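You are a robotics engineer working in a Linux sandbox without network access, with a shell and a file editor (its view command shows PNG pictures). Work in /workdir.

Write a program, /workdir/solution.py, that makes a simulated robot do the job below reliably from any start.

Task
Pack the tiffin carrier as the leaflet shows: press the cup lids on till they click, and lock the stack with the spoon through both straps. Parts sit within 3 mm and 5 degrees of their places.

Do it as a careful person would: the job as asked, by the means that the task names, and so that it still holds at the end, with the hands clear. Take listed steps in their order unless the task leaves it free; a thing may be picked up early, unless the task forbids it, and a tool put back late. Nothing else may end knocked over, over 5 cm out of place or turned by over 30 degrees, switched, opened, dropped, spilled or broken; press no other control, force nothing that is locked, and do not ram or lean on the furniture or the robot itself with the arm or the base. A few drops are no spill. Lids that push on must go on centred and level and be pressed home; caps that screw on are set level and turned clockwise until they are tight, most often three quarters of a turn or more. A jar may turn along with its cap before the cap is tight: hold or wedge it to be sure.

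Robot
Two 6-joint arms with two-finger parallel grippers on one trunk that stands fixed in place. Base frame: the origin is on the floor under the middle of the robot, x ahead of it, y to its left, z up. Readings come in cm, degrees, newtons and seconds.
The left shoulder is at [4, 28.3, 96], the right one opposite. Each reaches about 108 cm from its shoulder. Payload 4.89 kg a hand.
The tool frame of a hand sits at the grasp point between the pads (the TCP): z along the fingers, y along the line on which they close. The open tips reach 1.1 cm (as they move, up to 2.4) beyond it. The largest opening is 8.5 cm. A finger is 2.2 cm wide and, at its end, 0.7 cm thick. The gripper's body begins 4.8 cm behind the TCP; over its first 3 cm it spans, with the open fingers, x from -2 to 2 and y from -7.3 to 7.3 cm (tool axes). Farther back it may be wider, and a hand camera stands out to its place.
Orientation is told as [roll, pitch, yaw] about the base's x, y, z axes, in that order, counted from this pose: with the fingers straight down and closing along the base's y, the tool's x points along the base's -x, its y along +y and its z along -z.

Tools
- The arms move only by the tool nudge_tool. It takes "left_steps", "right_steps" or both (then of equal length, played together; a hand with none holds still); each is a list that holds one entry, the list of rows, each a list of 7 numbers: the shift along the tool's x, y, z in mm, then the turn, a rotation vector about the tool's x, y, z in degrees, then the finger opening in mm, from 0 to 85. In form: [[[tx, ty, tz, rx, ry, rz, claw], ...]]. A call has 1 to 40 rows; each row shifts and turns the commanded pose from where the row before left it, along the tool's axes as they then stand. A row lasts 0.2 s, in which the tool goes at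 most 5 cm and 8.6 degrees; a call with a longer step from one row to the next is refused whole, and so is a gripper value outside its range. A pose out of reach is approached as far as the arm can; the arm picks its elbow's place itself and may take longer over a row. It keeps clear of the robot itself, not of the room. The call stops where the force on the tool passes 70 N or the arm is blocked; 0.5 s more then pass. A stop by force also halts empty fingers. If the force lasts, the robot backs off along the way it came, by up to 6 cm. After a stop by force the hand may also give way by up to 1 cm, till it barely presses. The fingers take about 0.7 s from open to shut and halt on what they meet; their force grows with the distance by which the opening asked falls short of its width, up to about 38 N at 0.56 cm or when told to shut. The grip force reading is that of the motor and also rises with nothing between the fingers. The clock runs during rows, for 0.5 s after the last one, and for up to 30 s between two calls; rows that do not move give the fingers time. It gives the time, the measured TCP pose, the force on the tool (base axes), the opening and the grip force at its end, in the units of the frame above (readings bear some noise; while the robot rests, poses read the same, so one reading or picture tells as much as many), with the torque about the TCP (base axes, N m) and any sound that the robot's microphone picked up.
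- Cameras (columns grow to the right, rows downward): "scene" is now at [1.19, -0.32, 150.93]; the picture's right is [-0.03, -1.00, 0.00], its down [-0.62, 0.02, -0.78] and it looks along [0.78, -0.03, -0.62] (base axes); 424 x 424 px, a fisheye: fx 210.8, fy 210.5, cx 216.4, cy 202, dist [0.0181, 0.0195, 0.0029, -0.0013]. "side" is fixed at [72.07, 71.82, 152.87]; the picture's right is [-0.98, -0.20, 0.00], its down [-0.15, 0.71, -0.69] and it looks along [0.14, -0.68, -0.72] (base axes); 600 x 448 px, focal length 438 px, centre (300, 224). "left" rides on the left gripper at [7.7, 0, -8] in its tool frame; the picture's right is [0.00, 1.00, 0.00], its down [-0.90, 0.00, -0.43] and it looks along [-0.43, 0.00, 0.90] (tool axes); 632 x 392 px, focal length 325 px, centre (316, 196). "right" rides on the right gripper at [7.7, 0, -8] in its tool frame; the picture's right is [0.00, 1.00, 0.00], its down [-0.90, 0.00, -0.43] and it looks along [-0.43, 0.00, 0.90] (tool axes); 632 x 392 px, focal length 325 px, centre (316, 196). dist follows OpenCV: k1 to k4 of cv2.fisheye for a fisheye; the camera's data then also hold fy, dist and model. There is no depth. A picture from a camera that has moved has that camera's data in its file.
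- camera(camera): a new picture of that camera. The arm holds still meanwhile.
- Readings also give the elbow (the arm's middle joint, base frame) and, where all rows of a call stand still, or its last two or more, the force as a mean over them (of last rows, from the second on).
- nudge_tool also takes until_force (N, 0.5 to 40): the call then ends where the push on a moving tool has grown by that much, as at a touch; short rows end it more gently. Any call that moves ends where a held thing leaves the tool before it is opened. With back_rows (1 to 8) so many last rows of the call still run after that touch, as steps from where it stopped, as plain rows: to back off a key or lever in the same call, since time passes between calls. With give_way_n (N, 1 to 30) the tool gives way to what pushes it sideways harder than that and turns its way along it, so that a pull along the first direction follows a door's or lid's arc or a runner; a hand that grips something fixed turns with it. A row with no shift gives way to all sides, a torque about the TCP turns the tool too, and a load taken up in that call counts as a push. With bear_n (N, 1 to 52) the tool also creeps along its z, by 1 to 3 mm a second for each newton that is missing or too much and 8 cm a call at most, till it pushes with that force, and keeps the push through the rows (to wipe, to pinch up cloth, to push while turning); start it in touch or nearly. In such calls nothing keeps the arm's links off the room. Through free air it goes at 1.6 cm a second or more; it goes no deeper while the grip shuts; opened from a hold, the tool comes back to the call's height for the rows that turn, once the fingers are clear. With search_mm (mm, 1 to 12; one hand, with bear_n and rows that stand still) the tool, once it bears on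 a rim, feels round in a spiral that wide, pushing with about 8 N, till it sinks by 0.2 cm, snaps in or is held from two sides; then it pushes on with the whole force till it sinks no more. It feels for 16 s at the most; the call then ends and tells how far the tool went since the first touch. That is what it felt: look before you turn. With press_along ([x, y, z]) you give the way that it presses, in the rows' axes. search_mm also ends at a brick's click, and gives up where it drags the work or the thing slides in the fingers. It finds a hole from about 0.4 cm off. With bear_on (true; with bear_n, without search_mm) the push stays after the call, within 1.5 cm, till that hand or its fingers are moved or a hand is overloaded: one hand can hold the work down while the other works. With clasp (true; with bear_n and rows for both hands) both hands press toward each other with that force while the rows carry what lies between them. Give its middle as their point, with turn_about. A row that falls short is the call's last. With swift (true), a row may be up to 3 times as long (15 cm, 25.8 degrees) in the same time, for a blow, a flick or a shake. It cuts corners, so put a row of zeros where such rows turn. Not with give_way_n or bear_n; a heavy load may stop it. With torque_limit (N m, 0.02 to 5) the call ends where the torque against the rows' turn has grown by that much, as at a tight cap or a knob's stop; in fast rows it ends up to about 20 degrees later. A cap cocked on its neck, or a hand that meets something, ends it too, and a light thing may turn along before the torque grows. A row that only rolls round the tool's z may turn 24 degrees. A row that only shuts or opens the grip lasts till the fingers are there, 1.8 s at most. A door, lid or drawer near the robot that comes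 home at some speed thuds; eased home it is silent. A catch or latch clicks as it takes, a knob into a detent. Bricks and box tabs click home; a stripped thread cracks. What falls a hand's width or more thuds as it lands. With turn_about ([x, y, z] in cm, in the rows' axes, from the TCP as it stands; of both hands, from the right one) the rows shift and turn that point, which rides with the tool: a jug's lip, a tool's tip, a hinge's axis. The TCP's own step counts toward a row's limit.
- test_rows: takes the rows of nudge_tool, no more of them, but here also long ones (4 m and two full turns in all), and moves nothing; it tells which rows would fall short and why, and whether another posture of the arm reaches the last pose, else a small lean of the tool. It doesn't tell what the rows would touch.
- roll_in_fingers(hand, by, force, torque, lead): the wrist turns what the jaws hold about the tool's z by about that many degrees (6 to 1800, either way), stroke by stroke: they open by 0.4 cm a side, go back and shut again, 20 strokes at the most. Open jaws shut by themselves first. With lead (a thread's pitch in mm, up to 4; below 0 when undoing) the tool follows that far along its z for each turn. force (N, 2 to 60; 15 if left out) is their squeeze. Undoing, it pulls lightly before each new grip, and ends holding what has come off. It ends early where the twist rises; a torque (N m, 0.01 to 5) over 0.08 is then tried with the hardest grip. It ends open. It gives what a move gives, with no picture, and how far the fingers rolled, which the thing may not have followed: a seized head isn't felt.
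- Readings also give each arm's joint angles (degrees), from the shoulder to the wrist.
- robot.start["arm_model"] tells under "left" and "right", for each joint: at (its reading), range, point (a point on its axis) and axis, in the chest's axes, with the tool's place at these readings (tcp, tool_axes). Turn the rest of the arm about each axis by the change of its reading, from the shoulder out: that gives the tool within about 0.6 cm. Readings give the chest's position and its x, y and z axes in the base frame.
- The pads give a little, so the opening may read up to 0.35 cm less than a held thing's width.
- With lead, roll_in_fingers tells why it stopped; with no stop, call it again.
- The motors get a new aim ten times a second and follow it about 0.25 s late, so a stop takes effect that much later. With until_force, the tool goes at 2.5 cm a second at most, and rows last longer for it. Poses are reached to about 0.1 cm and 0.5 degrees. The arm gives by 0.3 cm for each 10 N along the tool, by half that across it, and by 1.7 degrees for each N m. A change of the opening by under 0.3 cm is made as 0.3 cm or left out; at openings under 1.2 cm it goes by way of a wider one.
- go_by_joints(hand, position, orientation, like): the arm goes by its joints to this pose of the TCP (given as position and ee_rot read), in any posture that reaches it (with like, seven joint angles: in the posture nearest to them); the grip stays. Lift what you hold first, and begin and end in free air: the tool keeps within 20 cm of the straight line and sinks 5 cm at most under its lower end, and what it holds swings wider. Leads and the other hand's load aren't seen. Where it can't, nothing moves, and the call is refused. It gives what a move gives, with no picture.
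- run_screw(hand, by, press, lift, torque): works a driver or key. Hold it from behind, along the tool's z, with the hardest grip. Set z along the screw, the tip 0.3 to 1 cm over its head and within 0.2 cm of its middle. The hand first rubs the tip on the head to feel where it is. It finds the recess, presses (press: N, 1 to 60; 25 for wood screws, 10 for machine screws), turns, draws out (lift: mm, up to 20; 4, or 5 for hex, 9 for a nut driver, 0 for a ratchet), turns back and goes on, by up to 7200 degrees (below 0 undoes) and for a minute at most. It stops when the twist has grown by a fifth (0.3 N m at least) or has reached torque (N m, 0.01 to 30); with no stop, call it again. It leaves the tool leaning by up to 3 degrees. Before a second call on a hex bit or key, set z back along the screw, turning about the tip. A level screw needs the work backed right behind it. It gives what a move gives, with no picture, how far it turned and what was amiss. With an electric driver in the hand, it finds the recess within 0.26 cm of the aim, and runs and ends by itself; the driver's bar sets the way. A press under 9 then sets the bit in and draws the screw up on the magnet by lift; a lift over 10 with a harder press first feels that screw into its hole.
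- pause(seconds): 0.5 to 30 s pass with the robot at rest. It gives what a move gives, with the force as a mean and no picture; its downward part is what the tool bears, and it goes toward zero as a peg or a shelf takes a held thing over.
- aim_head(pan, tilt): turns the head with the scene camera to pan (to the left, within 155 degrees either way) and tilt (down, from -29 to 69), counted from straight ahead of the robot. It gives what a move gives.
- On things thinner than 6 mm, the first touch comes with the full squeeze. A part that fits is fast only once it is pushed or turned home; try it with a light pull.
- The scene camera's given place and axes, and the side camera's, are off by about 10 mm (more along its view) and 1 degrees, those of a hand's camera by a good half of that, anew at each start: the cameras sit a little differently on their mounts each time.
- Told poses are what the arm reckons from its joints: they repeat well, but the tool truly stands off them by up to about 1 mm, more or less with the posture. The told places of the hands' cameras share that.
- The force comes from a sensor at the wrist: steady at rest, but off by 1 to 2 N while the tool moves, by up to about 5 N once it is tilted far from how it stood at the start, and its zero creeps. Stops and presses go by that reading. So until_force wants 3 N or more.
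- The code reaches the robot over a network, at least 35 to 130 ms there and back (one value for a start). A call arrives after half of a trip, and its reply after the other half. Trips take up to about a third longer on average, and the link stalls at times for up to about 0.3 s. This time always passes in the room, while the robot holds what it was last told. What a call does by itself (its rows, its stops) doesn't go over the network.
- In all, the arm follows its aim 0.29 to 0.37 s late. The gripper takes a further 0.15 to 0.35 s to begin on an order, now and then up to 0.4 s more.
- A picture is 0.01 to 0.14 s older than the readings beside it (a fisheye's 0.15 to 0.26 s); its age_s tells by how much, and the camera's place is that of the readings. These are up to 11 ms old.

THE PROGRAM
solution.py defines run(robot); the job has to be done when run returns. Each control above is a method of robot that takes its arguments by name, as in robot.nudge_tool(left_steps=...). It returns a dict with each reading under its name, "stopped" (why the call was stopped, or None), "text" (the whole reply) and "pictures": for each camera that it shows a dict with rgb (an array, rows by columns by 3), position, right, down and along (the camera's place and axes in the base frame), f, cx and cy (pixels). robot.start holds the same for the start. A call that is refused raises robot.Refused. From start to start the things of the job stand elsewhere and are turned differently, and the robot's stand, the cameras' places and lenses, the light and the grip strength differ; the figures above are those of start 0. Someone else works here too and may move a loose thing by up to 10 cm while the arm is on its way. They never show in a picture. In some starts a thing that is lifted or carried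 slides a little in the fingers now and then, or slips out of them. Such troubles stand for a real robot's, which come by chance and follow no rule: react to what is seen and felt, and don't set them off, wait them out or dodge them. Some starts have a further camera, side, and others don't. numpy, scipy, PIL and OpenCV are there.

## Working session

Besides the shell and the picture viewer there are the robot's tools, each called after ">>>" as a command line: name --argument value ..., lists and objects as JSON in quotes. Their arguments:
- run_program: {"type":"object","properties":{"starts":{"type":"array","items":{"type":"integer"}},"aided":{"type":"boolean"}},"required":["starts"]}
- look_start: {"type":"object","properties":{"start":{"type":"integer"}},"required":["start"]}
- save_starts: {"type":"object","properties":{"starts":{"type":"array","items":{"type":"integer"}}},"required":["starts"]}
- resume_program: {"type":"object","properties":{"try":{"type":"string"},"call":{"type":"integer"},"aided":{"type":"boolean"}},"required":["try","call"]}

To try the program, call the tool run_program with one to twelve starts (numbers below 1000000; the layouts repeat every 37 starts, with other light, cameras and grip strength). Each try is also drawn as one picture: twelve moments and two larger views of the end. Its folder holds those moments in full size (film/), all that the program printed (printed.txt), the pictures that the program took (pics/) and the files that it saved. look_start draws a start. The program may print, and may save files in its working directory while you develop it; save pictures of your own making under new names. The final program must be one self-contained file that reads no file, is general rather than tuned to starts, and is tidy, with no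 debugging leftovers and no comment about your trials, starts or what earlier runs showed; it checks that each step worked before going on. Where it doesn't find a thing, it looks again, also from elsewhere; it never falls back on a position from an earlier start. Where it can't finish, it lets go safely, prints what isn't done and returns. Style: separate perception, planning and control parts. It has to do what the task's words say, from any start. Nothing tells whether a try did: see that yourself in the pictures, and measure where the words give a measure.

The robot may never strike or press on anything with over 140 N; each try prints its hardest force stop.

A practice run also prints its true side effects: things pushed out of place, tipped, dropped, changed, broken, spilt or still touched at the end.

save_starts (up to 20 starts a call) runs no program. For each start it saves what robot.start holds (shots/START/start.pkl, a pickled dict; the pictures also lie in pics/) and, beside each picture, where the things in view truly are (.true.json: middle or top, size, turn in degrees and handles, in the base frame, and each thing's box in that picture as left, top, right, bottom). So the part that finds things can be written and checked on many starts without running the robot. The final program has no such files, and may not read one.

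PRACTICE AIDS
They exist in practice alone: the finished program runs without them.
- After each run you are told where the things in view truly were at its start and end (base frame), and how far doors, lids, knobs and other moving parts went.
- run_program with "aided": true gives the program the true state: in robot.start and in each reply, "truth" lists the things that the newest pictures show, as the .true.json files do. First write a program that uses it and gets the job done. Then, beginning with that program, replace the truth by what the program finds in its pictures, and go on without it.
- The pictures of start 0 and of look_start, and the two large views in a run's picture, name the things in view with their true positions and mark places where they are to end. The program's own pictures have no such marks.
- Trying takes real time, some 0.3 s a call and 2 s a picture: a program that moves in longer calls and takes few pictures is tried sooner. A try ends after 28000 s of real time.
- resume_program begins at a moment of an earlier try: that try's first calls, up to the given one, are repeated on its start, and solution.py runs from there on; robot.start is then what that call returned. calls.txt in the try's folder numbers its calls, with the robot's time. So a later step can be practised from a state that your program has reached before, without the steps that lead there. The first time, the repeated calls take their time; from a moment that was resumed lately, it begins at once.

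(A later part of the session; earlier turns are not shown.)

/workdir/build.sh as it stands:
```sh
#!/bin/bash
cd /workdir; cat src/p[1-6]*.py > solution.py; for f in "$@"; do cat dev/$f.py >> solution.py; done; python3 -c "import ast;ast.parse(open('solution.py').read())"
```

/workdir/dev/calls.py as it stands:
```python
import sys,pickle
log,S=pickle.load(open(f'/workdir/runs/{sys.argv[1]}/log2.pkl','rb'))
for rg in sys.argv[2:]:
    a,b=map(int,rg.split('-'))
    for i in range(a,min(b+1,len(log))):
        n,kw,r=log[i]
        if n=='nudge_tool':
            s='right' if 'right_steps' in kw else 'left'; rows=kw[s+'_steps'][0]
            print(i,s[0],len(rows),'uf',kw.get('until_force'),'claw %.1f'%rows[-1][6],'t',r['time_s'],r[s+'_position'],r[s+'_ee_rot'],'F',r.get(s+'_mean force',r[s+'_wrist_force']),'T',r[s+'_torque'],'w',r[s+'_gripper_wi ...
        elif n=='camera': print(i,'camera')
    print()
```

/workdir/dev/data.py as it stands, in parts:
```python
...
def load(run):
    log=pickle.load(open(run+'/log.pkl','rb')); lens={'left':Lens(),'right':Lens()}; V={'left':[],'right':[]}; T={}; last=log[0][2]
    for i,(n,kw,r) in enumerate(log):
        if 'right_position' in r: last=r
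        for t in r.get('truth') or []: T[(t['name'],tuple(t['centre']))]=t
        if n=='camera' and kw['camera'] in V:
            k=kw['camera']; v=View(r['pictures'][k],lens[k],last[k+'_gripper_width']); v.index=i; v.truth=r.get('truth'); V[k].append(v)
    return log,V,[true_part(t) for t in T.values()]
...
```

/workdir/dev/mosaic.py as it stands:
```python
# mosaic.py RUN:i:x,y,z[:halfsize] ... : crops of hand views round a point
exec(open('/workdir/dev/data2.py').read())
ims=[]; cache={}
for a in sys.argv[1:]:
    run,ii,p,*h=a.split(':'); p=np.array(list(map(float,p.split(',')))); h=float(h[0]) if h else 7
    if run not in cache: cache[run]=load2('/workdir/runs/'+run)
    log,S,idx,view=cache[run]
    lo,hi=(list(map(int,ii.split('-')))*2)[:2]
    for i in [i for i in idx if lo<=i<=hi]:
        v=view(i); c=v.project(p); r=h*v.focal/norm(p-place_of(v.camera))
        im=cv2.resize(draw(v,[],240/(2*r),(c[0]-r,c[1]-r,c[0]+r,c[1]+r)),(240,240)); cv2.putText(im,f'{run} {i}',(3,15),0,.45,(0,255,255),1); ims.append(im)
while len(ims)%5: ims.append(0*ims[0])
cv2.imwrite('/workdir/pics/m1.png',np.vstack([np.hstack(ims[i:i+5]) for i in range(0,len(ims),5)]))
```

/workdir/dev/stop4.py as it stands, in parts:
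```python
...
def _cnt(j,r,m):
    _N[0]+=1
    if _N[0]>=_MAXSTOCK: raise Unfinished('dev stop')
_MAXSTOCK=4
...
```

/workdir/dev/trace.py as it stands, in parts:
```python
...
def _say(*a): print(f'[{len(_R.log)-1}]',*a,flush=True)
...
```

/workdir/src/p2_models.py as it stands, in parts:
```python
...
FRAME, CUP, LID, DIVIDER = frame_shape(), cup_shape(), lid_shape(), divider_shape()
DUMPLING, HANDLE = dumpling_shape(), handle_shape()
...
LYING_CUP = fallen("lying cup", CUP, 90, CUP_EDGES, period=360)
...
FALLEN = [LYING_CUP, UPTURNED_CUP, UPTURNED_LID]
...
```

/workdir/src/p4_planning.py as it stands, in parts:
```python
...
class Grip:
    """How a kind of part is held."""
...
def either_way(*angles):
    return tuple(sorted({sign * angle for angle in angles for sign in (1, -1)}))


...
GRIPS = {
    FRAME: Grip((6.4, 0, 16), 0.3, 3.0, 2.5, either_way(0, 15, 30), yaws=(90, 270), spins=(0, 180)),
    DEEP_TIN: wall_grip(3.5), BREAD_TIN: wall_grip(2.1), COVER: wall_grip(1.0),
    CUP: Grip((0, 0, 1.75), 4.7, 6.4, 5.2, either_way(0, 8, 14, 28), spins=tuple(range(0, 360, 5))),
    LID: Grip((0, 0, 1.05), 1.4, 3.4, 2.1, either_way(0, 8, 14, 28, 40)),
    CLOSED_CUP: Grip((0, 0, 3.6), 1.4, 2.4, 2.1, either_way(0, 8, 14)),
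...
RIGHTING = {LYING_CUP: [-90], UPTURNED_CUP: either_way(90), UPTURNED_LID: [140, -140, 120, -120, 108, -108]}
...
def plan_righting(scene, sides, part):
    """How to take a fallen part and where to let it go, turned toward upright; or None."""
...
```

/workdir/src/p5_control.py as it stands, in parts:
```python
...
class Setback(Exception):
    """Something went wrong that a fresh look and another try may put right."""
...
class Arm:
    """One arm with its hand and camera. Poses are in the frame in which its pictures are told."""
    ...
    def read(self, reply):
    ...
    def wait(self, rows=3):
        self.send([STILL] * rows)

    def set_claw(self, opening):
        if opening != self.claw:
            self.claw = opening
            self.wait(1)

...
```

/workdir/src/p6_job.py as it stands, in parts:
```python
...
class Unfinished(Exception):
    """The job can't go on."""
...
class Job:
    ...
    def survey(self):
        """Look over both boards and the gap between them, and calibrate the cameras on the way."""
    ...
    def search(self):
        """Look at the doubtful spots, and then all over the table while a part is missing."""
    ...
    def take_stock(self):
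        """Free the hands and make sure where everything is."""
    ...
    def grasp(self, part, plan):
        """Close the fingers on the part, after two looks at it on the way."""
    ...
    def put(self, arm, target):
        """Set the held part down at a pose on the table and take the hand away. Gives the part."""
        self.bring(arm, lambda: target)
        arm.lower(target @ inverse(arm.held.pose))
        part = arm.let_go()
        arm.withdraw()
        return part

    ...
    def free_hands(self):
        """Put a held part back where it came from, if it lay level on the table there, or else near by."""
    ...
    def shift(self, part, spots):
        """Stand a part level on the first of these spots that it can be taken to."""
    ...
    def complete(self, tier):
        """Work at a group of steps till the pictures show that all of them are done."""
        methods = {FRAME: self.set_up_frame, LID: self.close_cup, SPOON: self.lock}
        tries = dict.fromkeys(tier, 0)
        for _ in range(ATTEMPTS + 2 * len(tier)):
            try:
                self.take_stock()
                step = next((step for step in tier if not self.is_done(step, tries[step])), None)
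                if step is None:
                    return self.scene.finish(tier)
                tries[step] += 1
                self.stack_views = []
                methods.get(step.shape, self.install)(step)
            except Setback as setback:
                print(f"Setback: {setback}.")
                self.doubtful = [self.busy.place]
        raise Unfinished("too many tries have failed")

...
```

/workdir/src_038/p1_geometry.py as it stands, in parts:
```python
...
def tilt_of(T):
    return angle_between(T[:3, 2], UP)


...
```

```bash
cd /workdir; grep -A14 -m1 "PICK divider" runs/040_start4/out.txt | cut -c1-150 | head -9; python dev/calls.py 040_start4 333-338 | cut -c1-200; python dev/calls.py 041_start14 285-289 | cut -c1-200;  python dev/calls.py 041_start14 316-320 | cut -c1-200; grep -h "didn't close" runs/03*/out.txt | sort | uniq -c
```

```text
[287] PICK divider [ 72.2  -46.69  75.6 ] right slant 0 merit 1.68 t=344 sim=1161
[294]    follow 2 True divider s0.71 tilt 0.0/0 err [-0.06  0.14 -0.  ] yaw -0.3 raw s0.71 z 75.59 t 0.3
[302]    held divider s0.63 tilt 0.2/0 err [-0.17 -0.01  0.17] yaw -0.3 moved [ 0.21  0.    0.    0.   -0.    3.14]
[302]    stack 1 stack s0.61 tilt 0.0/0 err [-0.08  0.06  0.11] yaw -0.4
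[305]    held divider s0.63 tilt 0.2/0 err [-0.23 -0.03  0.09] yaw 0.5 moved [ 0.01  0.01  0.    0.   -0.    0.14]
[305]    stack 2 stack s0.60 tilt 0.0/0 err [-0.09  0.06  0.06] yaw -0.4
[310]    lowered 0.12 miss [0.03 0.03 0.12] F [ 1.  -0.1  1.2] w 1.29
[320]    stack 3 stack s0.56 tilt 0.0/0 err [ 0.01  0.09 -0.05] yaw -0.4
[320]   SEAT divider s0.65 off [-0.15  0.15 -0.23] tilt 0.6 yaw 0.1 misfit 0.70 true [-0.2   0.15  0.  ] 0
333 r 30 uf 5.0 claw 0.0 t 1274.0 [70.49, -5.86, 91.67] [-0.3, 0.2, 40.7] F [0.32, -0.07, 0.49] T [0.07, 0.04, 0.01] w 1.29 gf 37.1  
334 camera
335 r 3 uf 5.0 claw 0.0 t 1275.5 [70.47, -5.97, 91.68] [0.1, -0.2, 40.7] F [0.61, 0.08, 0.23] T [-0.01, 0.09, 0.03] w 1.29 gf 36.6  
336 r 4 uf 5.0 claw 0.0 t 1277.0 [70.57, -5.96, 91.13] [0.1, -0.2, 40.7] F [0.8, 0.11, 0.53] T [-0.04, 0.14, 0.04] w 1.29 gf 36.7  
337 r 14 uf 4.0 claw 0.0 t 1280.5 [70.48, -5.86, 90.21] [0.0, 0.6, 40.2] F [1.17, 0.44, 1.87] T [-0.1, 0.1, 0.03] w 1.29 gf 36.4  
338 r 13 uf 5.0 claw 0.0 t 1283.4 [70.54, -5.91, 86.92] [0.0, 0.0, 40.7] F [0.9, 0.6, 0.3] T [-0.06, 0.14, 0.02] w 1.29 gf 36.9 in row 11 (right hand): the force on the tool changed by as mu 

285 r 1 uf None claw 43.4 t 1601.2 [85.11, -39.05, 79.0] [0.0, -12.1, 26.9] F [1.18, -0.61, 1.07] T [0.07, 0.14, 0.02] w 4.39 gf 0.1  
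286 r 1 uf None claw 40.0 t 1602.8 [85.11, -39.05, 79.0] [0.0, -12.1, 26.9] F [1.17, -0.61, 1.07] T [0.06, 0.1, 0.03] w 4.0 gf 0.1  
287 r 1 uf None claw 36.6 t 1604.4 [85.11, -39.06, 79.05] [0.0, -12.1, 26.9] F [1.02, -0.66, 1.67] T [0.12, 0.11, 0.03] w 3.53 gf 4.9  
288 r 2 uf None claw 36.6 t 1605.1 [85.1, -39.06, 79.0] [0.1, -12.0, 26.8] F [1.13, -0.54, 1.26] T [0.06, 0.13, 0.02] w 4.64 gf 0.1 in row 2 (right hand): the held thing left the tool; the comma 
289 r 1 uf None claw 58.0 t 1606.5 [85.1, -39.06, 79.0] [0.1, -12.0, 26.8] F [0.95, -0.42, 1.1] T [0.03, 0.13, 0.02] w 5.8 gf 0.0  

316 r 1 uf None claw 43.4 t 1659.0 [85.12, -39.04, 78.99] [-0.3, -11.7, 27.2] F [1.04, -0.96, 0.88] T [0.13, 0.13, 0.05] w 4.39 gf 0.1  
317 r 1 uf None claw 40.0 t 1660.6 [85.11, -39.04, 78.99] [-0.3, -11.7, 27.2] F [1.05, -0.95, 0.87] T [0.12, 0.16, 0.03] w 4.0 gf 0.1  
318 r 1 uf None claw 36.6 t 1662.2 [85.1, -39.04, 79.06] [-0.3, -11.7, 27.2] F [0.98, -0.95, 1.26] T [0.14, 0.16, 0.05] w 3.37 gf 19.2  
319 r 2 uf None claw 36.6 t 1663.0 [85.11, -39.05, 78.95] [-0.3, -11.7, 27.2] F [1.08, -0.97, 1.45] T [0.16, 0.11, 0.04] w 3.67 gf 0.1 in row 2 (right hand): the held thing left the tool; the comma 
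320 r 10 uf 9.0 claw 36.6 t 1665.8 [85.08, -39.05, 82.47] [0.1, -12.0, 27.1] F [0.88, -0.89, 0.27] T [0.11, 0.1, 0.03] w 3.73 gf 0.1  
```

```bash
cd /workdir; cat > dev/dumps.py <<'E'
import sys,pickle,glob
for run in sorted(g for a in sys.argv[1:] for g in glob.glob(f'/workdir/runs/{a}*')):
    try: log,S=pickle.load(open(run+'/log2.pkl','rb'))
    except Exception: continue
    out=[];cur=None
    for n,kw,r in log:
        if n!='nudge_tool': continue
        s='right' if 'right_steps' in kw else 'left'; c=kw[s+'_steps'][0][0][6]
        if abs(c-36.6)<.01:
            if cur is None: cur=[]; out.append(cur)
            cur.append((r[s+'_gripper_width'],r[s+'_grip_force'],'L' if 'left the tool' in (r['stopped'] or '') else ''))
        else: cur=None
    print(run[14:],' | '.join(' '.join(f'{w:.2f}/{g:.0f}{l}' for w,g,l in c[:3])+f' max{max(g for _,g,_ in c):.0f}' for c in out))
E
python dev/dumps.py 038 039 040 041; grep -il "dent" runs/*/printed.txt runs/*/calls.txt 2>/dev/null | head -3; ls runs/041_start14
```

```text
038_start0 3.72/2 3.69/1 3.69/2 max2 | 3.63/2 3.63/2 3.63/1 max2 | 3.60/2 3.60/2 3.60/2 max3
038_start11 
038_start12 3.67/1 3.67/1 3.67/1 max1 | 3.73/1 3.73/2 3.73/1 max2 | 4.67/0 3.81/6L 3.67/0L max6 | 3.73/0 3.73/0 3.73/0 max0 | 3.65/1 3.65/0 3.65/0 max1
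038_start13 3.70/1 3.70/1 3.70/0 max1 | 3.73/1 3.73/1 3.73/1 max2 | 3.73/1 3.73/1 3.73/0 max1 | 3.70/1 3.70/1 3.70/0 max2
038_start14 
038_start15 3.71/1 3.71/1 3.67/1 max2 | 3.71/1 3.71/1 3.71/1 max1 | 4.05/0 3.81/4L 3.71/1 max4
038_start16 3.72/1 3.72/1 3.72/1 max2 | 3.34/15 3.76/0L 3.76/0 max15 | 3.72/2 3.69/1 3.69/1 max2
038_start18 
038_start2 3.67/0 3.67/1 3.67/1 max1 | 3.60/2 3.60/1 3.60/1 max2 | 4.55/0 3.76/0L 3.76/0 max1
038_start22 3.85/3L 3.67/1 3.67/1 max3 | 4.65/0 3.81/3L 3.71/1 max3 | 3.71/2 3.71/1 3.71/1 max2
038_start36 3.72/2 3.67/1 3.67/1 max2 | 3.63/2 3.63/2 3.61/1 max2 | 3.72/1L 3.72/0 3.72/1 max2
038_start4 
039_start4 3.63/1 3.63/2 3.63/1 max2 | 3.63/2 3.63/2 3.61/1 max2 | 3.68/1 3.68/1 3.68/1 max1
040_start4 3.61/1 3.61/2 3.61/2 max2 | 3.68/1 3.68/1 3.68/1 max2 | 3.68/1 3.68/1 3.68/1 max1
041_start14 3.80/0 3.83/0L 3.64/0 max0 | 3.47/0 3.76/1L 3.73/0 max1 | 3.67/1 3.67/1 3.67/1 max1 | 3.53/5 4.64/0L max5 | 3.37/19 3.67/0L 3.73/0 max19 | 3.73/2 3.73/1 3.73/2 max2 | 4.64/0L 3.73/1 3.73/1 max1
calls.txt
film
film.png
log2.pkl
out.txt
pics
printed.txt
solution.py
```

```bash
cd /workdir; python - <<'E'
import pickle,glob,collections
C=collections.Counter()
for f in sorted(glob.glob('runs/*/log2.pkl'))[-30:]:
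    log,S=pickle.load(open(f,'rb'))
    for n,kw,r in log:
        for t in r.get('truth') or []:
            if 'dumpling' in t['name']: C[(t['name'],tuple(t['size']),tuple(sorted(t)))]+=1
for k,v in C.most_common(8): print(v,k)
E
grep -l -i "dumpling" runs/0[01]*/solution.py | head -20 | tr '\n' ' '; for r in runs/00* runs/01*; do grep -h -i -m3 "dumpl" $r/printed.txt 2>/dev/null | head -2 | cut -c1-160; done | head -20; ls dev
```

```text
45771 ('fried dumpling', (4.0, 4.0, 3.6), ('centre', 'foot_top_z', 'name', 'size', 'tilt', 'yaw'))
runs/014_start6/solution.py runs/015_start0/solution.py runs/015_start5/solution.py runs/015_start6/solution.py runs/016_start0/solution.py runs/016_start5/solution.py runs/016_start6/solution.py runs/019_start2/solution.py runs/019_start6/solution.py [{'name': 'tiffin frame', 'centre': [86.4, -4.1, 83.2], 'size': [13.1, 12.5, 18.5], 'yaw': 8.0, 'tilt': 0, 'foot_top_z': [74.0, 92.5]}, {'name': 'deep tiffin ti
boards_part.py
calib_test.py
calls.py
cam.py
data.py
data2.py
dumps.py
e1.py
e2.py
e3.py
e4.py
e5.py
e6.py
e7.py
ed.py
lib0.py
lib1.py
lows.py
mont.py
mosaic.py
moves.py
o.sh
prof.py
rec.py
resume.sh
show.py
slips.py
stop4.py
survey.py
t_boards.py
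t_cal2.py
t_calib.py
t_fall0.py
t_fall1.py
t_fall2.py
t_find.py
t_hand.py
t_hand2.py
t_held.py
t_plan.py
t_sag.py
t_sp.py
t_sp2.py
t_sp22.py
t_sp3.py
t_survey.py
t_yaw.py
tr.sh
trace.py
wrap.py
zoom.py
```

```bash
cd /workdir; cat > dev/topple.py <<'E'
def _topple(j,shape,grip,swings,skip=0):
    old,oldr=GRIPS[shape],RIGHTING.get(shape)
    GRIPS[shape],RIGHTING[shape]=grip or old,swings
    try:
        for part in [p for p in j.scene.loose if p.shape is shape]:
            plan=plan_righting(j.scene,j.ready,part)
            if plan:
                _say('TOPPLE',shape.name); j.origin=j.put(j.grasp(part,plan[0]),plan[1]).pose; break
        else: _say('no topple plan',shape.name)
    except Setback as e: _say('topple failed',e); j.free_hands()
    GRIPS[shape]=old
    if oldr: RIGHTING[shape]=oldr
    j.search()
def _do(j):
    j.survey(); j.search()
    g=GRIPS[DUMPLING]; GRIPS[DUMPLING]=replace(g,squeeze=0.0)
    d=[p for p in j.scene.loose if p.shape is DUMPLING][0]
    with contextlib.suppress(Setback): j.shift(d,[d.pose])
    j.free_hands(); GRIPS[DUMPLING]=g
    cg=Grip((0,0,1.7),4.7,6.4,5.8,either_way(35,45,55),depth=1)
    _topple(j,CUP,cg,[90,-90]); _topple(j,LYING_CUP,None,[90]); _topple(j,CUP,cg,[90,-90])
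    _topple(j,LID,Grip((0,0,0.9),4.9,6.4,6.4,either_way(48,55,62),depth=.6),[120,-120,108,-108])
    _say('NOW',[(p.shape.name,round(tilt_of(p.pose))) for p in j.scene.loose if p.shape in FALLEN])
    for _ in range(10):
        try: j.take_stock(); break
        except Setback as e: print('Setback:',e); j.doubtful=[j.busy.place]
    raise Unfinished('dev stop')
Job.do=_do
E
./build.sh trace topple; python -c "import solution"
```

```text
(no output)
```

>>> run_program --starts '[0,1,18]' --aided true

```text
start 0: the program ran to its end; ended at 352 s after 191 calls; force stops 0; side effects: tiffin kachori broken; picture: runs/042_start0/film.png
truly, at the start (base frame, cm): tiffin frame middle [86.4, -4.1, 83.2], turned 8.0 degrees; deep tiffin tin middle [80.3, 12.1, 78.6], turned -97.0 degrees; tiffin cover middle [81.2, 34.8, 76.6], turned -106.0 degrees; flatbread tin middle [98.2, 36.1, 77.4], turned -106.0 degrees; relish cup middle [76.0, -21.5, 77.1], turned 90.0 degrees; tiffin divider middle [94.4, -46.2, 77.4], turned 101.0 degrees; fried dumpling middle [90.9, -21.0, 77.4], turned 90.0 degrees; relish cup middle [76.0, -29.3, 77.1], turned 90.0 degrees; deep tiffin tin middle [97.1, 16.7, 78.6], turned 88.0 degrees; fried dumpling middle [87.6, -28.4, 77.4], turned -155.0 degrees; tiffin handle middle [97.5, -26.5, 79.1], turned -90.0 degrees; relish cup middle [76.0, -37.1, 77.1], turned 90.0 degrees; fried dumpling middle [90.9, -34.6, 77.4], turned 170.0 degrees; locking spoon middle [103.3, -30.0, 76.7], turned -90.0 degrees; relish cup lid middle [83.7, -21.5, 76.7], turned 90.0 degrees; relish cup lid middle [80.6, -46.3, 76.7], turned -54.0 degrees
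truly, at the end (base frame, cm): tiffin frame middle [86.4, -4.1, 83.2], turned 8.0 degrees; deep tiffin tin middle [80.3, 12.1, 78.6], turned -97.0 degrees; tiffin cover middle [81.2, 34.8, 76.6], turned -106.0 degrees; flatbread tin middle [98.2, 36.1, 77.4], turned -106.0 degrees; relish cup middle [76.0, -21.5, 77.1], turned 90.0 degrees; tiffin divider middle [94.4, -46.2, 77.4], turned 101.0 degrees; fried dumpling middle [90.9, -21.0, 77.4], turned 90.0 degrees; relish cup middle [87.1, -42.1, 78.0], turned 1.0 degrees; deep tiffin tin middle [97.1, 16.7, 78.6], turned 88.0 degrees; fried dumpling middle [87.6, -28.4, 77.4], turned -155.0 degrees; tiffin handle middle [97.5, -26.5, 79.1], turned -90.0 degrees; relish cup middle [76.0, -37.1, 77.1], turned 90.0 degrees; fried dumpling middle [90.9, -34.6, 77.4], turned 170.0 degrees; locking spoon middle [103.3, -30.0, 76.7], turned -90.0 degrees; relish cup lid middle [83.7, -21.5, 76.7], turned 90.0 degrees; relish cup lid middle [80.6, -46.3, 76.7], turned -54.0 degrees
Stopped: the dumpling can't be found. Not done: frame, first deep tin, green relish, red relish, yellow relish, lid of the green relish, lid of the red relish, lid of the yellow relish, second deep tin, divider, dumpling 1, dumpling 2, dumpling 3, flatbread tin, cover, handle, spoon

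start 1: the program ran to its end; ended at 320 s after 179 calls; force stops 0; side effects: tiffin kachori broken; picture: runs/042_start1/film.png
truly, at the start (base frame, cm): tiffin frame middle [65.8, -54.6, 83.2], turned 169.0 degrees; deep tiffin tin middle [66.8, -28.7, 78.6], turned 26.0 degrees; tiffin cover middle [83.6, -18.0, 76.6], turned 40.0 degrees; flatbread tin middle [97.4, -27.7, 77.4], turned -8.0 degrees; relish cup middle [31.3, -80.8, 77.1], turned -134.0 degrees; tiffin divider middle [36.8, -87.8, 77.4], turned -126.0 degrees; fried dumpling middle [50.6, -63.4, 77.4], turned 45.0 degrees; relish cup middle [34.1, -58.9, 77.1], turned 45.0 degrees; deep tiffin tin middle [81.8, -40.0, 78.6], turned 40.0 degrees; fried dumpling middle [45.8, -68.3, 77.4], turned 85.0 degrees; tiffin handle middle [51.4, -72.0, 79.1], turned -135.0 degrees; relish cup middle [25.7, -75.4, 77.1], turned -65.0 degrees; fried dumpling middle [28.9, -65.1, 77.4], turned -151.0 degrees; locking spoon middle [53.1, -78.5, 76.7], turned -135.0 degrees; relish cup lid middle [45.1, -58.7, 76.7], turned 45.0 degrees; relish cup lid middle [39.6, -64.3, 76.7], turned 45.0 degrees
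truly, at the end (base frame, cm): tiffin frame middle [65.8, -54.6, 83.2], turned 169.0 degrees; deep tiffin tin middle [66.8, -28.7, 78.6], turned 26.0 degrees; tiffin cover middle [83.6, -18.0, 76.6], turned 40.0 degrees; flatbread tin middle [97.4, -27.7, 77.4], turned -8.0 degrees; relish cup middle [35.6, -76.6, 77.9], turned -165.0 degrees; tiffin divider middle [36.8, -87.8, 77.4], turned -126.0 degrees; fried dumpling middle [50.6, -63.4, 77.4], turned 45.0 degrees; relish cup middle [34.1, -58.9, 77.1], turned 45.0 degrees; deep tiffin tin middle [81.8, -40.0, 78.6], turned 40.0 degrees; fried dumpling middle [45.8, -68.3, 77.4], turned 85.0 degrees; tiffin handle middle [51.4, -72.0, 79.1], turned -135.0 degrees; relish cup middle [25.7, -75.4, 77.1], turned -65.0 degrees; fried dumpling middle [28.8, -65.2, 77.4], turned -151.0 degrees; locking spoon middle [53.1, -78.5, 76.7], turned -135.0 degrees; relish cup lid middle [45.1, -58.7, 76.7], turned 45.0 degrees; relish cup lid middle [39.6, -64.3, 76.7], turned 45.0 degrees
Stopped: the dumpling can't be found. Not done: frame, first deep tin, green relish, red relish, yellow relish, lid of the green relish, lid of the red relish, lid of the yellow relish, second deep tin, divider, dumpling 1, dumpling 2, dumpling 3, flatbread tin, cover, handle, spoon

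start 18: the program ran to its end; ended at 453 s after 242 calls; force stops 0; side effects: tiffin kachori broken; picture: runs/042_start18/film.png
truly, at the start (base frame, cm): tiffin frame middle [76.4, -14.5, 83.2], turned 103.0 degrees; deep tiffin tin middle [70.2, 9.2, 78.6], turned 147.0 degrees; tiffin cover middle [68.8, 32.5, 76.4], turned 168.0 degrees; flatbread tin middle [92.4, 30.4, 77.4], turned -61.0 degrees; relish cup middle [65.6, -30.5, 77.1], turned -108.0 degrees; tiffin divider middle [77.3, -57.8, 77.4], turned -144.0 degrees; fried dumpling middle [80.9, -31.0, 77.4], turned 90.0 degrees; relish cup middle [66.0, -39.3, 77.1], turned 90.0 degrees; deep tiffin tin middle [87.3, 8.7, 78.6], turned 90.0 degrees; fried dumpling middle [80.9, -37.8, 77.4], turned 130.0 degrees; tiffin handle middle [87.5, -36.5, 79.1], turned -90.0 degrees; relish cup middle [65.0, -48.8, 77.1], turned 179.0 degrees; fried dumpling middle [94.3, -55.1, 77.4], turned -141.0 degrees; locking spoon middle [93.3, -39.9, 76.7], turned -90.0 degrees; relish cup lid middle [74.0, -27.6, 76.2], turned 137.0 degrees; relish cup lid middle [66.1, -56.6, 76.7], turned -158.0 degrees
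truly, at the end (base frame, cm): tiffin frame middle [76.4, -14.5, 83.2], turned 103.0 degrees; deep tiffin tin middle [70.2, 9.2, 78.6], turned 147.0 degrees; tiffin cover middle [68.8, 32.5, 76.4], turned 168.0 degrees; flatbread tin middle [92.4, 30.4, 77.4], turned -61.0 degrees; relish cup middle [65.6, -30.5, 77.1], turned -108.0 degrees; tiffin divider middle [77.3, -57.8, 77.4], turned -144.0 degrees; fried dumpling middle [80.9, -31.0, 77.4], turned 90.0 degrees; relish cup middle [72.5, -40.4, 77.9], turned 29.0 degrees; deep tiffin tin middle [87.3, 8.7, 78.6], turned 90.0 degrees; fried dumpling middle [80.9, -37.8, 77.4], turned 130.0 degrees; tiffin handle middle [87.5, -36.5, 79.1], turned -90.0 degrees; relish cup middle [65.0, -48.8, 77.1], turned 179.0 degrees; fried dumpling middle [94.3, -55.1, 77.4], turned -141.0 degrees; locking spoon middle [93.3, -39.9, 76.7], turned -90.0 degrees; relish cup lid middle [74.0, -27.6, 76.2], turned 136.0 degrees; relish cup lid middle [66.1, -56.6, 76.7], turned -158.0 degrees
Stopped: the dumpling can't be found. Not done: frame, first deep tin, green relish, red relish, yellow relish, lid of the green relish, lid of the red relish, lid of the yellow relish, second deep tin, divider, dumpling 1, dumpling 2, dumpling 3, flatbread tin, cover, handle, spoon
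```

```bash
cd /workdir; python - <<'E'
s=open('dev/topple.py').read()
a=s.index("    g=GRIPS[DUMPLING]"); b=s.index("    cg=Grip")
s=s[:a]+'''    def probe(arm,part,grip,grasp):
        for ask in (3.95,3.88,3.82,3.76,3.70,3.64,3.58):
            arm.set_claw(ask+.7); arm.set_claw(ask+.35); arm.set_claw(ask); o=[]
            for k in range(3):
                r=_R.log[-1][2]; o.append(f"{r[arm.side+'_gripper_width']:.2f}/{r[arm.side+'_grip_force']:.1f}"); arm.wait(1)
            _say('PROBE',ask,*o)
        arm.set_claw(5.8); raise Setback('probed')
    th=Arm.take_hold; Arm.take_hold=probe
    for d in [p for p in j.scene.loose if p.shape is DUMPLING]:
        with contextlib.suppress(Setback): j.shift(d,[d.pose])
        j.free_hands()
    Arm.take_hold=th
'''+s[b:]
open('dev/topple.py','w').write(s)
E
./build.sh trace topple; python -c "import solution"
```

```text
(no output)
```

>>> run_program --starts '[14,1,18]' --aided true

```text
start 14: the program ran to its end; ended at 842 s after 438 calls; force stops 0; side effects: none; picture: runs/043_start14/film.png
truly, at the start (base frame, cm): tiffin frame middle [85.1, -17.1, 83.2], turned 125.0 degrees; deep tiffin tin middle [72.1, 1.6, 78.6], turned -165.0 degrees; tiffin cover middle [71.6, 28.5, 76.6], turned 33.0 degrees; flatbread tin middle [90.7, 26.6, 77.4], turned -22.0 degrees; relish cup middle [71.0, -31.9, 77.1], turned 88.0 degrees; tiffin divider middle [88.8, -52.5, 77.4], turned -2.0 degrees; fried dumpling middle [85.9, -32.1, 77.4], turned 88.0 degrees; relish cup middle [70.6, -39.7, 77.1], turned 88.0 degrees; deep tiffin tin middle [91.2, 4.6, 78.6], turned 75.0 degrees; fried dumpling middle [85.6, -38.9, 77.4], turned 128.0 degrees; tiffin handle middle [92.2, -37.8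, 79.1], turned -92.0 degrees; relish cup middle [70.2, -50.8, 77.1], turned 88.0 degrees; fried dumpling middle [85.3, -45.6, 77.4], turned 168.0 degrees; locking spoon middle [97.9, -41.6, 76.7], turned -92.0 degrees; relish cup lid middle [78.7, -32.2, 76.7], turned 88.0 degrees; relish cup lid middle [77.9, -42.3, 76.7], turned 13.0 degrees
truly, at the end (base frame, cm): tiffin frame middle [85.1, -17.1, 83.2], turned 125.0 degrees; deep tiffin tin middle [72.1, 1.6, 78.6], turned -165.0 degrees; tiffin cover middle [71.6, 28.5, 76.6], turned 33.0 degrees; flatbread tin middle [90.7, 26.6, 77.4], turned -22.0 degrees; relish cup middle [74.8, -25.3, 75.5], turned 21.0 degrees; tiffin divider middle [88.8, -52.5, 77.4], turned -2.0 degrees; fried dumpling middle [85.9, -32.1, 77.4], turned 88.0 degrees; relish cup middle [79.7, -33.3, 77.1], turned 96.0 degrees; deep tiffin tin middle [91.2, 4.6, 78.6], turned 75.0 degrees; fried dumpling middle [85.6, -38.9, 77.4], turned 128.0 degrees; tiffin handle middle [92.2, -37.8, 79.1], turned -92.0 degrees; relish cup middle [70.2, -50.8, 77.1], turned 88.0 degrees; fried dumpling middle [85.3, -45.6, 77.4], turned 167.0 degrees; locking spoon middle [97.9, -41.6, 76.7], turned -92.0 degrees; relish cup lid middle [80.1, -51.9, 76.7], turned 160.0 degrees; relish cup lid middle [77.9, -42.3, 76.7], turned 13.0 degrees
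Setback: the cup had fallen over
Setback: the cup had fallen over
Setback: the lid had fallen over
Stopped: dev stop. Not done: frame, first deep tin, green relish, red relish, yellow relish, lid of the green relish, lid of the red relish, lid of the yellow relish, second deep tin, divider, dumpling 1, dumpling 2, dumpling 3, flatbread tin, cover, handle, spoon

start 1: the program ran to its end; ended at 698 s after 376 calls; force stops 0; side effects: none; picture: runs/043_start1/film.png
truly, at the start (base frame, cm): tiffin frame middle [65.8, -54.6, 83.2], turned 169.0 degrees; deep tiffin tin middle [66.8, -28.7, 78.6], turned 26.0 degrees; tiffin cover middle [83.6, -18.0, 76.6], turned 40.0 degrees; flatbread tin middle [97.4, -27.7, 77.4], turned -8.0 degrees; relish cup middle [31.3, -80.8, 77.1], turned -134.0 degrees; tiffin divider middle [36.8, -87.8, 77.4], turned -126.0 degrees; fried dumpling middle [50.6, -63.4, 77.4], turned 45.0 degrees; relish cup middle [34.1, -58.9, 77.1], turned 45.0 degrees; deep tiffin tin middle [81.8, -40.0, 78.6], turned 40.0 degrees; fried dumpling middle [45.8, -68.3, 77.4], turned 85.0 degrees; tiffin handle middle [51.4, -72.0, 79.1], turned -135.0 degrees; relish cup middle [25.7, -75.4, 77.1], turned -65.0 degrees; fried dumpling middle [28.9, -65.1, 77.4], turned -151.0 degrees; locking spoon middle [53.1, -78.5, 76.7], turned -135.0 degrees; relish cup lid middle [45.1, -58.7, 76.7], turned 45.0 degrees; relish cup lid middle [39.6, -64.3, 76.7], turned 45.0 degrees
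truly, at the end (base frame, cm): tiffin frame middle [65.8, -54.6, 83.2], turned 169.0 degrees; deep tiffin tin middle [66.8, -28.7, 78.6], turned 26.0 degrees; tiffin cover middle [83.6, -18.0, 76.6], turned 40.0 degrees; flatbread tin middle [97.4, -27.7, 77.4], turned -8.0 degrees; relish cup middle [34.3, -76.6, 77.1], turned 25.0 degrees; tiffin divider middle [36.8, -87.8, 77.4], turned -126.0 degrees; fried dumpling middle [50.5, -63.5, 77.4], turned 45.0 degrees; relish cup middle [34.1, -58.9, 77.1], turned 45.0 degrees; deep tiffin tin middle [81.8, -40.0, 78.6], turned 40.0 degrees; fried dumpling middle [45.8, -68.3, 77.4], turned 86.0 degrees; tiffin handle middle [51.4, -72.0, 79.1], turned -135.0 degrees; relish cup middle [41.3, -83.7, 77.1], turned -138.0 degrees; fried dumpling middle [28.8, -65.1, 77.4], turned -151.0 degrees; locking spoon middle [53.1, -78.5, 76.7], turned -135.0 degrees; relish cup lid middle [45.1, -58.7, 76.7], turned 45.0 degrees; relish cup lid middle [26.3, -73.8, 76.7], turned 177.0 degrees
Setback: the cup had fallen over
Setback: the cup had fallen over
Setback: the lid had fallen over
Stopped: dev stop. Not done: frame, first deep tin, green relish, red relish, yellow relish, lid of the green relish, lid of the red relish, lid of the yellow relish, second deep tin, divider, dumpling 1, dumpling 2, dumpling 3, flatbread tin, cover, handle, spoon

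start 18: the program ran to its end; ended at 1019 s after 551 calls; force stops 0; side effects: none; picture: runs/043_start18/film.png
truly, at the start (base frame, cm): tiffin frame middle [76.4, -14.5, 83.2], turned 103.0 degrees; deep tiffin tin middle [70.2, 9.2, 78.6], turned 147.0 degrees; tiffin cover middle [68.8, 32.5, 76.4], turned 168.0 degrees; flatbread tin middle [92.4, 30.4, 77.4], turned -61.0 degrees; relish cup middle [65.6, -30.5, 77.1], turned -108.0 degrees; tiffin divider middle [77.3, -57.8, 77.4], turned -144.0 degrees; fried dumpling middle [80.9, -31.0, 77.4], turned 90.0 degrees; relish cup middle [66.0, -39.3, 77.1], turned 90.0 degrees; deep tiffin tin middle [87.3, 8.7, 78.6], turned 90.0 degrees; fried dumpling middle [80.9, -37.8, 77.4], turned 130.0 degrees; tiffin handle middle [87.5, -36.5, 79.1], turned -90.0 degrees; relish cup middle [65.0, -48.8, 77.1], turned 179.0 degrees; fried dumpling middle [94.3, -55.1, 77.4], turned -141.0 degrees; locking spoon middle [93.3, -39.9, 76.7], turned -90.0 degrees; relish cup lid middle [74.0, -27.6, 76.2], turned 137.0 degrees; relish cup lid middle [66.1, -56.6, 76.7], turned -158.0 degrees
truly, at the end (base frame, cm): tiffin frame middle [76.4, -14.5, 83.2], turned 103.0 degrees; deep tiffin tin middle [70.2, 9.2, 78.6], turned 147.0 degrees; tiffin cover middle [68.8, 32.5, 76.4], turned 168.0 degrees; flatbread tin middle [92.4, 30.4, 77.4], turned -61.0 degrees; relish cup middle [88.5, -22.4, 75.5], turned -2.0 degrees; tiffin divider middle [77.3, -57.8, 77.4], turned -144.0 degrees; fried dumpling middle [80.9, -31.0, 77.4], turned 90.0 degrees; relish cup middle [66.0, -39.3, 77.1], turned 90.0 degrees; deep tiffin tin middle [87.3, 8.7, 78.6], turned 90.0 degrees; fried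 dumpling middle [80.9, -37.8, 77.4], turned 131.0 degrees; tiffin handle middle [87.5, -36.5, 79.1], turned -90.0 degrees; relish cup middle [75.6, -33.5, 77.1], turned 137.0 degrees; fried dumpling middle [94.3, -55.1, 77.4], turned -141.0 degrees; locking spoon middle [93.3, -39.9, 76.7], turned -90.0 degrees; relish cup lid middle [74.0, -27.5, 76.2], turned 135.0 degrees; relish cup lid middle [76.8, -44.0, 76.8], turned -179.0 degrees
Setback: the upturned lid isn't where it was
Setback: the cup had fallen over
Setback: the cup had fallen over
Setback: the lid had fallen over
Setback: the upturned lid isn't where it was
Stopped: dev stop. Not done: frame, first deep tin, green relish, red relish, yellow relish, lid of the green relish, lid of the red relish, lid of the yellow relish, second deep tin, divider, dumpling 1, dumpling 2, dumpling 3, flatbread tin, cover, handle, spoon
```

```bash
cd /workdir; for s in 14 1 18; do echo == $s; grep -E "PROBE|PICK dump" runs/043_start$s/out.txt | sed -E 's/^\[[0-9]+\] //; s/PROBE //; s/PICK dumpling.*slant ([0-9]+).*/\n slant \1:/' | tr '\n' '|' | sed 's/|| slant/\n slant/g' | sed -E 's/ ([0-9.]+\/[0-9.]+) \1 \1/ \1x3/g'; echo; done; for s in 18 1; do sed -n '/TOPPLE/,$p' runs/043_start$s/out.txt | grep -vE "stack|SEAT|held|look over|lowered" | cut -c1-130; done | head -70
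```

```text
== 14
| slant 0:|3.95 3.96/0.6 3.96/0.2 3.96/0.0|3.88 3.96/0.1 3.96/0.2 3.96/1.0|3.82 3.24/8.3 3.89/0.3 3.89/0.6|3.76 3.80/1.0 3.80/0.6 3.80/0.2|3.7 3.76/1.6 3.76/0.7 3.76/1.5|3.64 3.73/1.5 3.73/1.6 3.73/1.6|3.58 3.67/1.5 3.67/1.7 3.67/2.1
 slant 0:|3.95 3.92/0.1 3.92/0.0 3.92/0.0|3.88 3.92/0.1 3.92/0.1 3.92/0.0|3.82 3.83/0.5 3.83/0.2 3.83/0.3|3.76 3.76/1.3 3.76/0.1 3.76/0.7|3.7 3.73/1.2 3.73/0.5 3.73/0.9|3.64 3.44/0.1 3.67/0.4 3.67/0.3|3.58 3.64/0.8 3.64/1.4 3.64/1.4
 slant 0:|3.95 4.00/0.0 4.00/0.1 4.00/0.1|3.88 3.92/0.1 3.92/0.0 3.92/0.3|3.82 3.83/0.3 3.83/0.7 3.83/0.4|3.76 3.64/1.6 3.64/2.0 3.64/1.6|3.7 3.76/0.7 3.76/0.3 3.76/1.3|3.64 3.67/1.2 3.67/1.1 3.67/1.2|3.58 3.64/1.4 3.64/1.6 3.64/1.3|
== 1
| slant 0:|3.95 3.92/0.4 3.92/0.3 3.92/0.7|3.88 3.95/0.8 3.95/0.1 3.95/0.2|3.82 3.72/1.0 3.72/1.6 3.72/1.3|3.76 3.81/0.9 3.81/0.8 3.81/1.2|3.7 3.75/0.7 3.75/1.1 3.75/1.4|3.64 3.67/1.2 3.67/1.0 3.67/1.4|3.58 3.53/2.5 3.53/2.8 3.53/2.7
 slant 12:|3.95 3.95/0.0 3.95/0.1 3.95/0.1|3.88 3.89/0.4 3.89/0.1 3.89/0.3|3.82 3.72/0.5 3.72/1.0 3.72/1.4|3.76 3.81/1.4 3.81/0.5 3.81/1.1|3.7 3.75/1.7 3.75/1.1 3.75/0.7|3.64 4.51/1.9 3.67/1.3 3.67/1.5|3.58 3.56/2.3 3.56/1.8 3.56/2.1
 slant 0:|3.95 4.00/0.0 4.00/0.0 4.00/0.1|3.88 3.92/0.2 3.92/0.2 3.92/0.0|3.82 3.84/0.2 3.84/0.4 3.84/0.5|3.76 3.75/0.7 3.75/0.9 3.75/1.0|3.7 3.64/1.4 3.64/1.5 3.64/1.5|3.64 3.67/1.5 3.67/1.3 3.67/0.9|3.58 3.56/1.5x3|
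== 18
| slant 0:|3.95 3.96/0.3 3.96/0.3 3.96/0.0|3.88 3.96/0.1 3.96/0.1 3.96/0.2|3.82 3.72/1.7 3.72/1.3 3.72/1.7|3.76 3.79/1.0 3.79/0.1 3.79/0.4|3.7 3.77/1.0 3.77/0.9 3.77/1.2|3.64 3.72/1.6 3.72/1.4 3.72/1.0|3.58 3.53/2.6x3
 slant 0:|3.95 3.96/0.1x3|3.88 3.89/0.6 3.89/0.0 3.89/0.1|3.82 3.89/0.1 3.91/0.7 3.89/0.7|3.76 3.65/1.5 3.65/1.5 3.65/1.9|3.7 3.77/0.6x3|3.64 3.67/1.1 3.67/1.5 3.67/1.0|3.58 3.65/1.5 3.65/1.3 3.65/1.6
 slant 3:|3.95 4.01/0.1 4.01/0.1 4.01/0.0|3.88 3.91/0.1 3.91/0.7 3.91/0.1|3.82 3.84/0.9 3.84/1.0 3.84/0.5|3.76 3.79/1.2 3.79/1.3 3.79/0.2|3.7 3.72/1.1 3.72/1.0 3.72/0.9|3.64 3.67/0.9 3.67/1.9 3.67/1.6|3.58 3.60/0.5 3.60/1.0 3.60/1.3|
[249] TOPPLE cup
[249] PICK cup [ 65.66 -30.46  75.6 ] right slant 35 merit 1.36 t=198 sim=413
[253]    follow 2 True cup s0.71 tilt 0.0/0 err [ 0.    0.05 -0.  ] raw s0.71 z 75.59 t 0.1
[279]    now missing [] lying cup s0.52 tilt 0.4/89 err [ 0.04 -0.03 -0.85] yaw 89.6
[279] no topple plan lying cup
[279] TOPPLE cup
[279] PICK cup [ 65.08 -48.77  75.6 ] right slant 55 merit 1.31 t=230 sim=478
[284]    follow 2 True cup s0.63 tilt 0.0/0 err [ 0.08 -0.02  0.  ] raw s0.62 z 75.60 t 0.1
[310]    now missing [] lying cup s0.52 tilt 1.4/89 err [ 0.14 -0.02 -0.91] yaw -92.1
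[310] TOPPLE lid
[310] PICK lid [ 66.21 -56.58  75.6 ] right slant 55 merit 0.48 t=259 sim=549
[315]    follow 2 True lid s0.71 tilt 0.0/0 err [-0.05  0.04 -0.  ] raw s0.71 z 75.58 t 0.1
[341]    now missing [] upturned lid s0.66 tilt 0.8/180 err [ 0.1   0.02 -0.  ]
[341] NOW [('upturned lid', 55), ('lying cup', 0), ('lying cup', 0), ('upturned lid', 1)]
[341] PICK upturned lid [ 91.01 -69.9   75.  ] right slant 75 merit 1.00 t=284 sim=616
[344]    follow 1 False upturned lid s0.50 tilt 54.6 at [ 91.01 -69.9   75.  ] raw s0.00 z 73.85 t 54.4
Setback: the upturned lid isn't where it was
[356]    now missing ['lid'] upturned lid s0.66 tilt 0.8/180 err [ 0.1   0.02 -0.  ]
[366]    now missing ['lid'] upturned lid s0.65 tilt 0.0/180 err [ 0.07  0.01 -0.  ]
[376]    now missing ['lid'] upturned lid s0.65 tilt 0.0/180 err [ 0.09  0.01 -0.  ]
[386]    now missing ['lid'] upturned lid s0.65 tilt 0.0/180 err [ 0.09  0.01 -0.  ]
[396]    now missing ['lid'] upturned lid s0.67 tilt 0.0/180 err [0.05 0.05 0.  ]
[406]    now missing ['lid'] upturned lid s0.67 tilt 0.0/180 err [0.05 0.05 0.  ]
[416]    now missing [] upturned lid s0.53 tilt 51.0 at [61.64  3.28 74.81]
[416] PICK lying cup [ 72.49 -24.54  74.  ] right slant 55 merit 1.07 t=339 sim=741
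[421]    follow 2 True lying cup s0.51 tilt 0.0/89 err [ 0.01 -0.01 -0.9 ] yaw 89.1 raw s0.52 z 74.02 t 0.4
Setback: the cup had fallen over
[447]    now missing [] cup s0.72 tilt 0.5/0 err [0.09 0.08 0.05]
[447] PICK lying cup [ 71.36 -33.68  75.6 ] right slant 35 merit 0.99 t=365 sim=805
[452]    follow 2 True lying cup s0.60 tilt 0.0/89 err [ 0.08 -0.03 -0.9 ] yaw -92.0 raw s0.62 z 75.65 t 0.2
Setback: the cup had fallen over
[478]    now missing [] cup s0.72 tilt 0.4/0 err [0.13 0.07 0.02]
[478] PICK upturned lid [ 73.45 -42.25  75.6 ] right slant 55 merit 0.34 t=392 sim=869
[483]    follow 2 True upturned lid s0.59 tilt 0.0/180 err [-0.   -0.01  0.  ] raw s0.62 z 75.63 t 0.2
Setback: the lid had fallen over
[509]    now missing [] lid s0.62 tilt 4.3/4 err [ 0.03 -0.08  0.11]
[509] PICK upturned lid [61.64  3.28 74.81] left slant 55 merit 1.00 t=420 sim=937
[514]    follow 1 False upturned lid s0.53 tilt 51.0 at [61.64  3.28 74.81] raw s0.37 z 73.46 t 51.1
Setback: the upturned lid isn't where it was
[525]    now missing ['lid'] lid s0.62 tilt 4.3/4 err [ 0.03 -0.08  0.11]
[538]    now missing ['lid'] lid s0.54 tilt 0.0/4 err [ 0.09 -0.04 -0.1 ]
[548]    now missing [] lid s0.46 tilt 48.1/47 err [ 0.04 -0.78  0.41]
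[548]   stock
Stopped: dev stop. Not done: frame, first deep tin, green relish, red relish, yellow relish, lid of the green relish, lid of the r
[551] END t=452 cpu=90 sim=1019
[188] TOPPLE cup
[188] PICK cup [ 31.2  -80.95  75.6 ] right slant 35 merit 1.24 t=142 sim=287
[192]    follow 2 True cup s0.63 tilt 0.0/0 err [-0.04 -0.14  0.  ] raw s0.63 z 75.62 t 0.3
[218]    now missing [] lying cup s0.56 tilt 0.9/89 err [-0.04 -0.21 -0.83] yaw -86.7
[218] no topple plan lying cup
[218] TOPPLE cup
[218] PICK cup [ 25.6  -75.54  75.6 ] right slant 55 merit 1.24 t=171 sim=350
[223]    follow 2 True cup s0.58 tilt 0.0/0 err [-0.12 -0.04 -0.  ] raw s0.61 z 75.55 t 0.1
[249]    now missing [] lying cup s0.55 tilt 1.6/89 err [-0.04 -0.27 -0.82] yaw 89.1
[249] TOPPLE lid
[249] PICK lid [ 39.58 -64.47  75.6 ] right slant 55 merit 0.47 t=198 sim=418
[254]    follow 2 True lid s0.43 tilt 0.0/0 err [-0.03 -0.23  0.  ] raw s0.44 z 75.64 t 0.2
[280]    now missing [] upturned lid s0.70 tilt 0.8/180 err [-0.07 -0.12  0.05]
[280] NOW [('lying cup', 0), ('lying cup', 2), ('upturned lid', 1)]
[280] PICK lying cup [ 35.24 -76.77  75.6 ] right slant 35 merit 0.91 t=225 sim=490
[285]    follow 2 True lying cup s0.59 tilt 0.0/89 err [-0.02 -0.15 -0.9 ] yaw -86.6 raw s0.58 z 75.62 t 0.3
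Setback: the cup had fallen over
[311]    now missing [] cup s0.72 tilt 0.3/0 err [-0.04 -0.12  0.02]
[311] PICK lying cup [ 41.66 -81.67  75.68] right slant 55 merit 1.05 t=254 sim=554
[316]    follow 2 True lying cup s0.50 tilt 0.0/89 err [-0.02 -0.19 -0.9 ] yaw 89.2 raw s0.50 z 75.59 t 0.3
Setback: the cup had fallen over
[342]    now missing [] cup s0.72 tilt 0.1/0 err [-0.05 -0.19  0.07]
[342] PICK upturned lid [ 25.94 -75.    75.6 ] right slant 55 merit 0.94 t=279 sim=619
[347]    follow 2 True upturned lid s0.61 tilt 0.0/180 err [-0.07 -0.03 -0.  ] raw s0.61 z 75.59 t 0.3
Setback: the lid had fallen over
```

```bash
cd /workdir; grep -m3 -n "look over\|now missing" runs/043_start18/out.txt | cut -c1-140; OMP_NUM_THREADS=1 python dev/mosaic.py 043_start18:408-416:61.64,3.28,75.8:6 043_start18:540-548:74,-27.6,76.2:5; cp pics/m1.png pics/m2.png; head -3 runs/043_start18/out.txt | cut -c1-330
```

```text
4:[39] look over [ 78.02 -12.98  74.  ] ['spoon']
5:[52]    now missing ['spoon'] frame s0.61 tilt 0.0/0 err [0.04 0.03 0.05] yaw 0.1
6:[52] look over [ 72.51 -13.46  74.  ] ['spoon']
[39] survey missing ['spoon'] [0.43, 0.42] 
    {'left': array([-0.12, -0.3 , -1.4 , -0.01, -0.38,  0.13]), 'right': array([-0.27,  0.42,  0.28,  0.01, -0.73, -0.27])} 
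    handle:0.72/0 cup:0.64/0 cup:0.64/0 cup:0.62/0 lid:0.60/0 lid:0.57/0 dumpling:0.60/0 dumpling:0.56/0 divider:0.53/0 upturned lid:0.50/55 dumpling:0.59/0 flatbread tin:0.65/0 deep tin:0.63/0 deep tin:0.62/0 cover:0.66/15 frame:0.60/0
```

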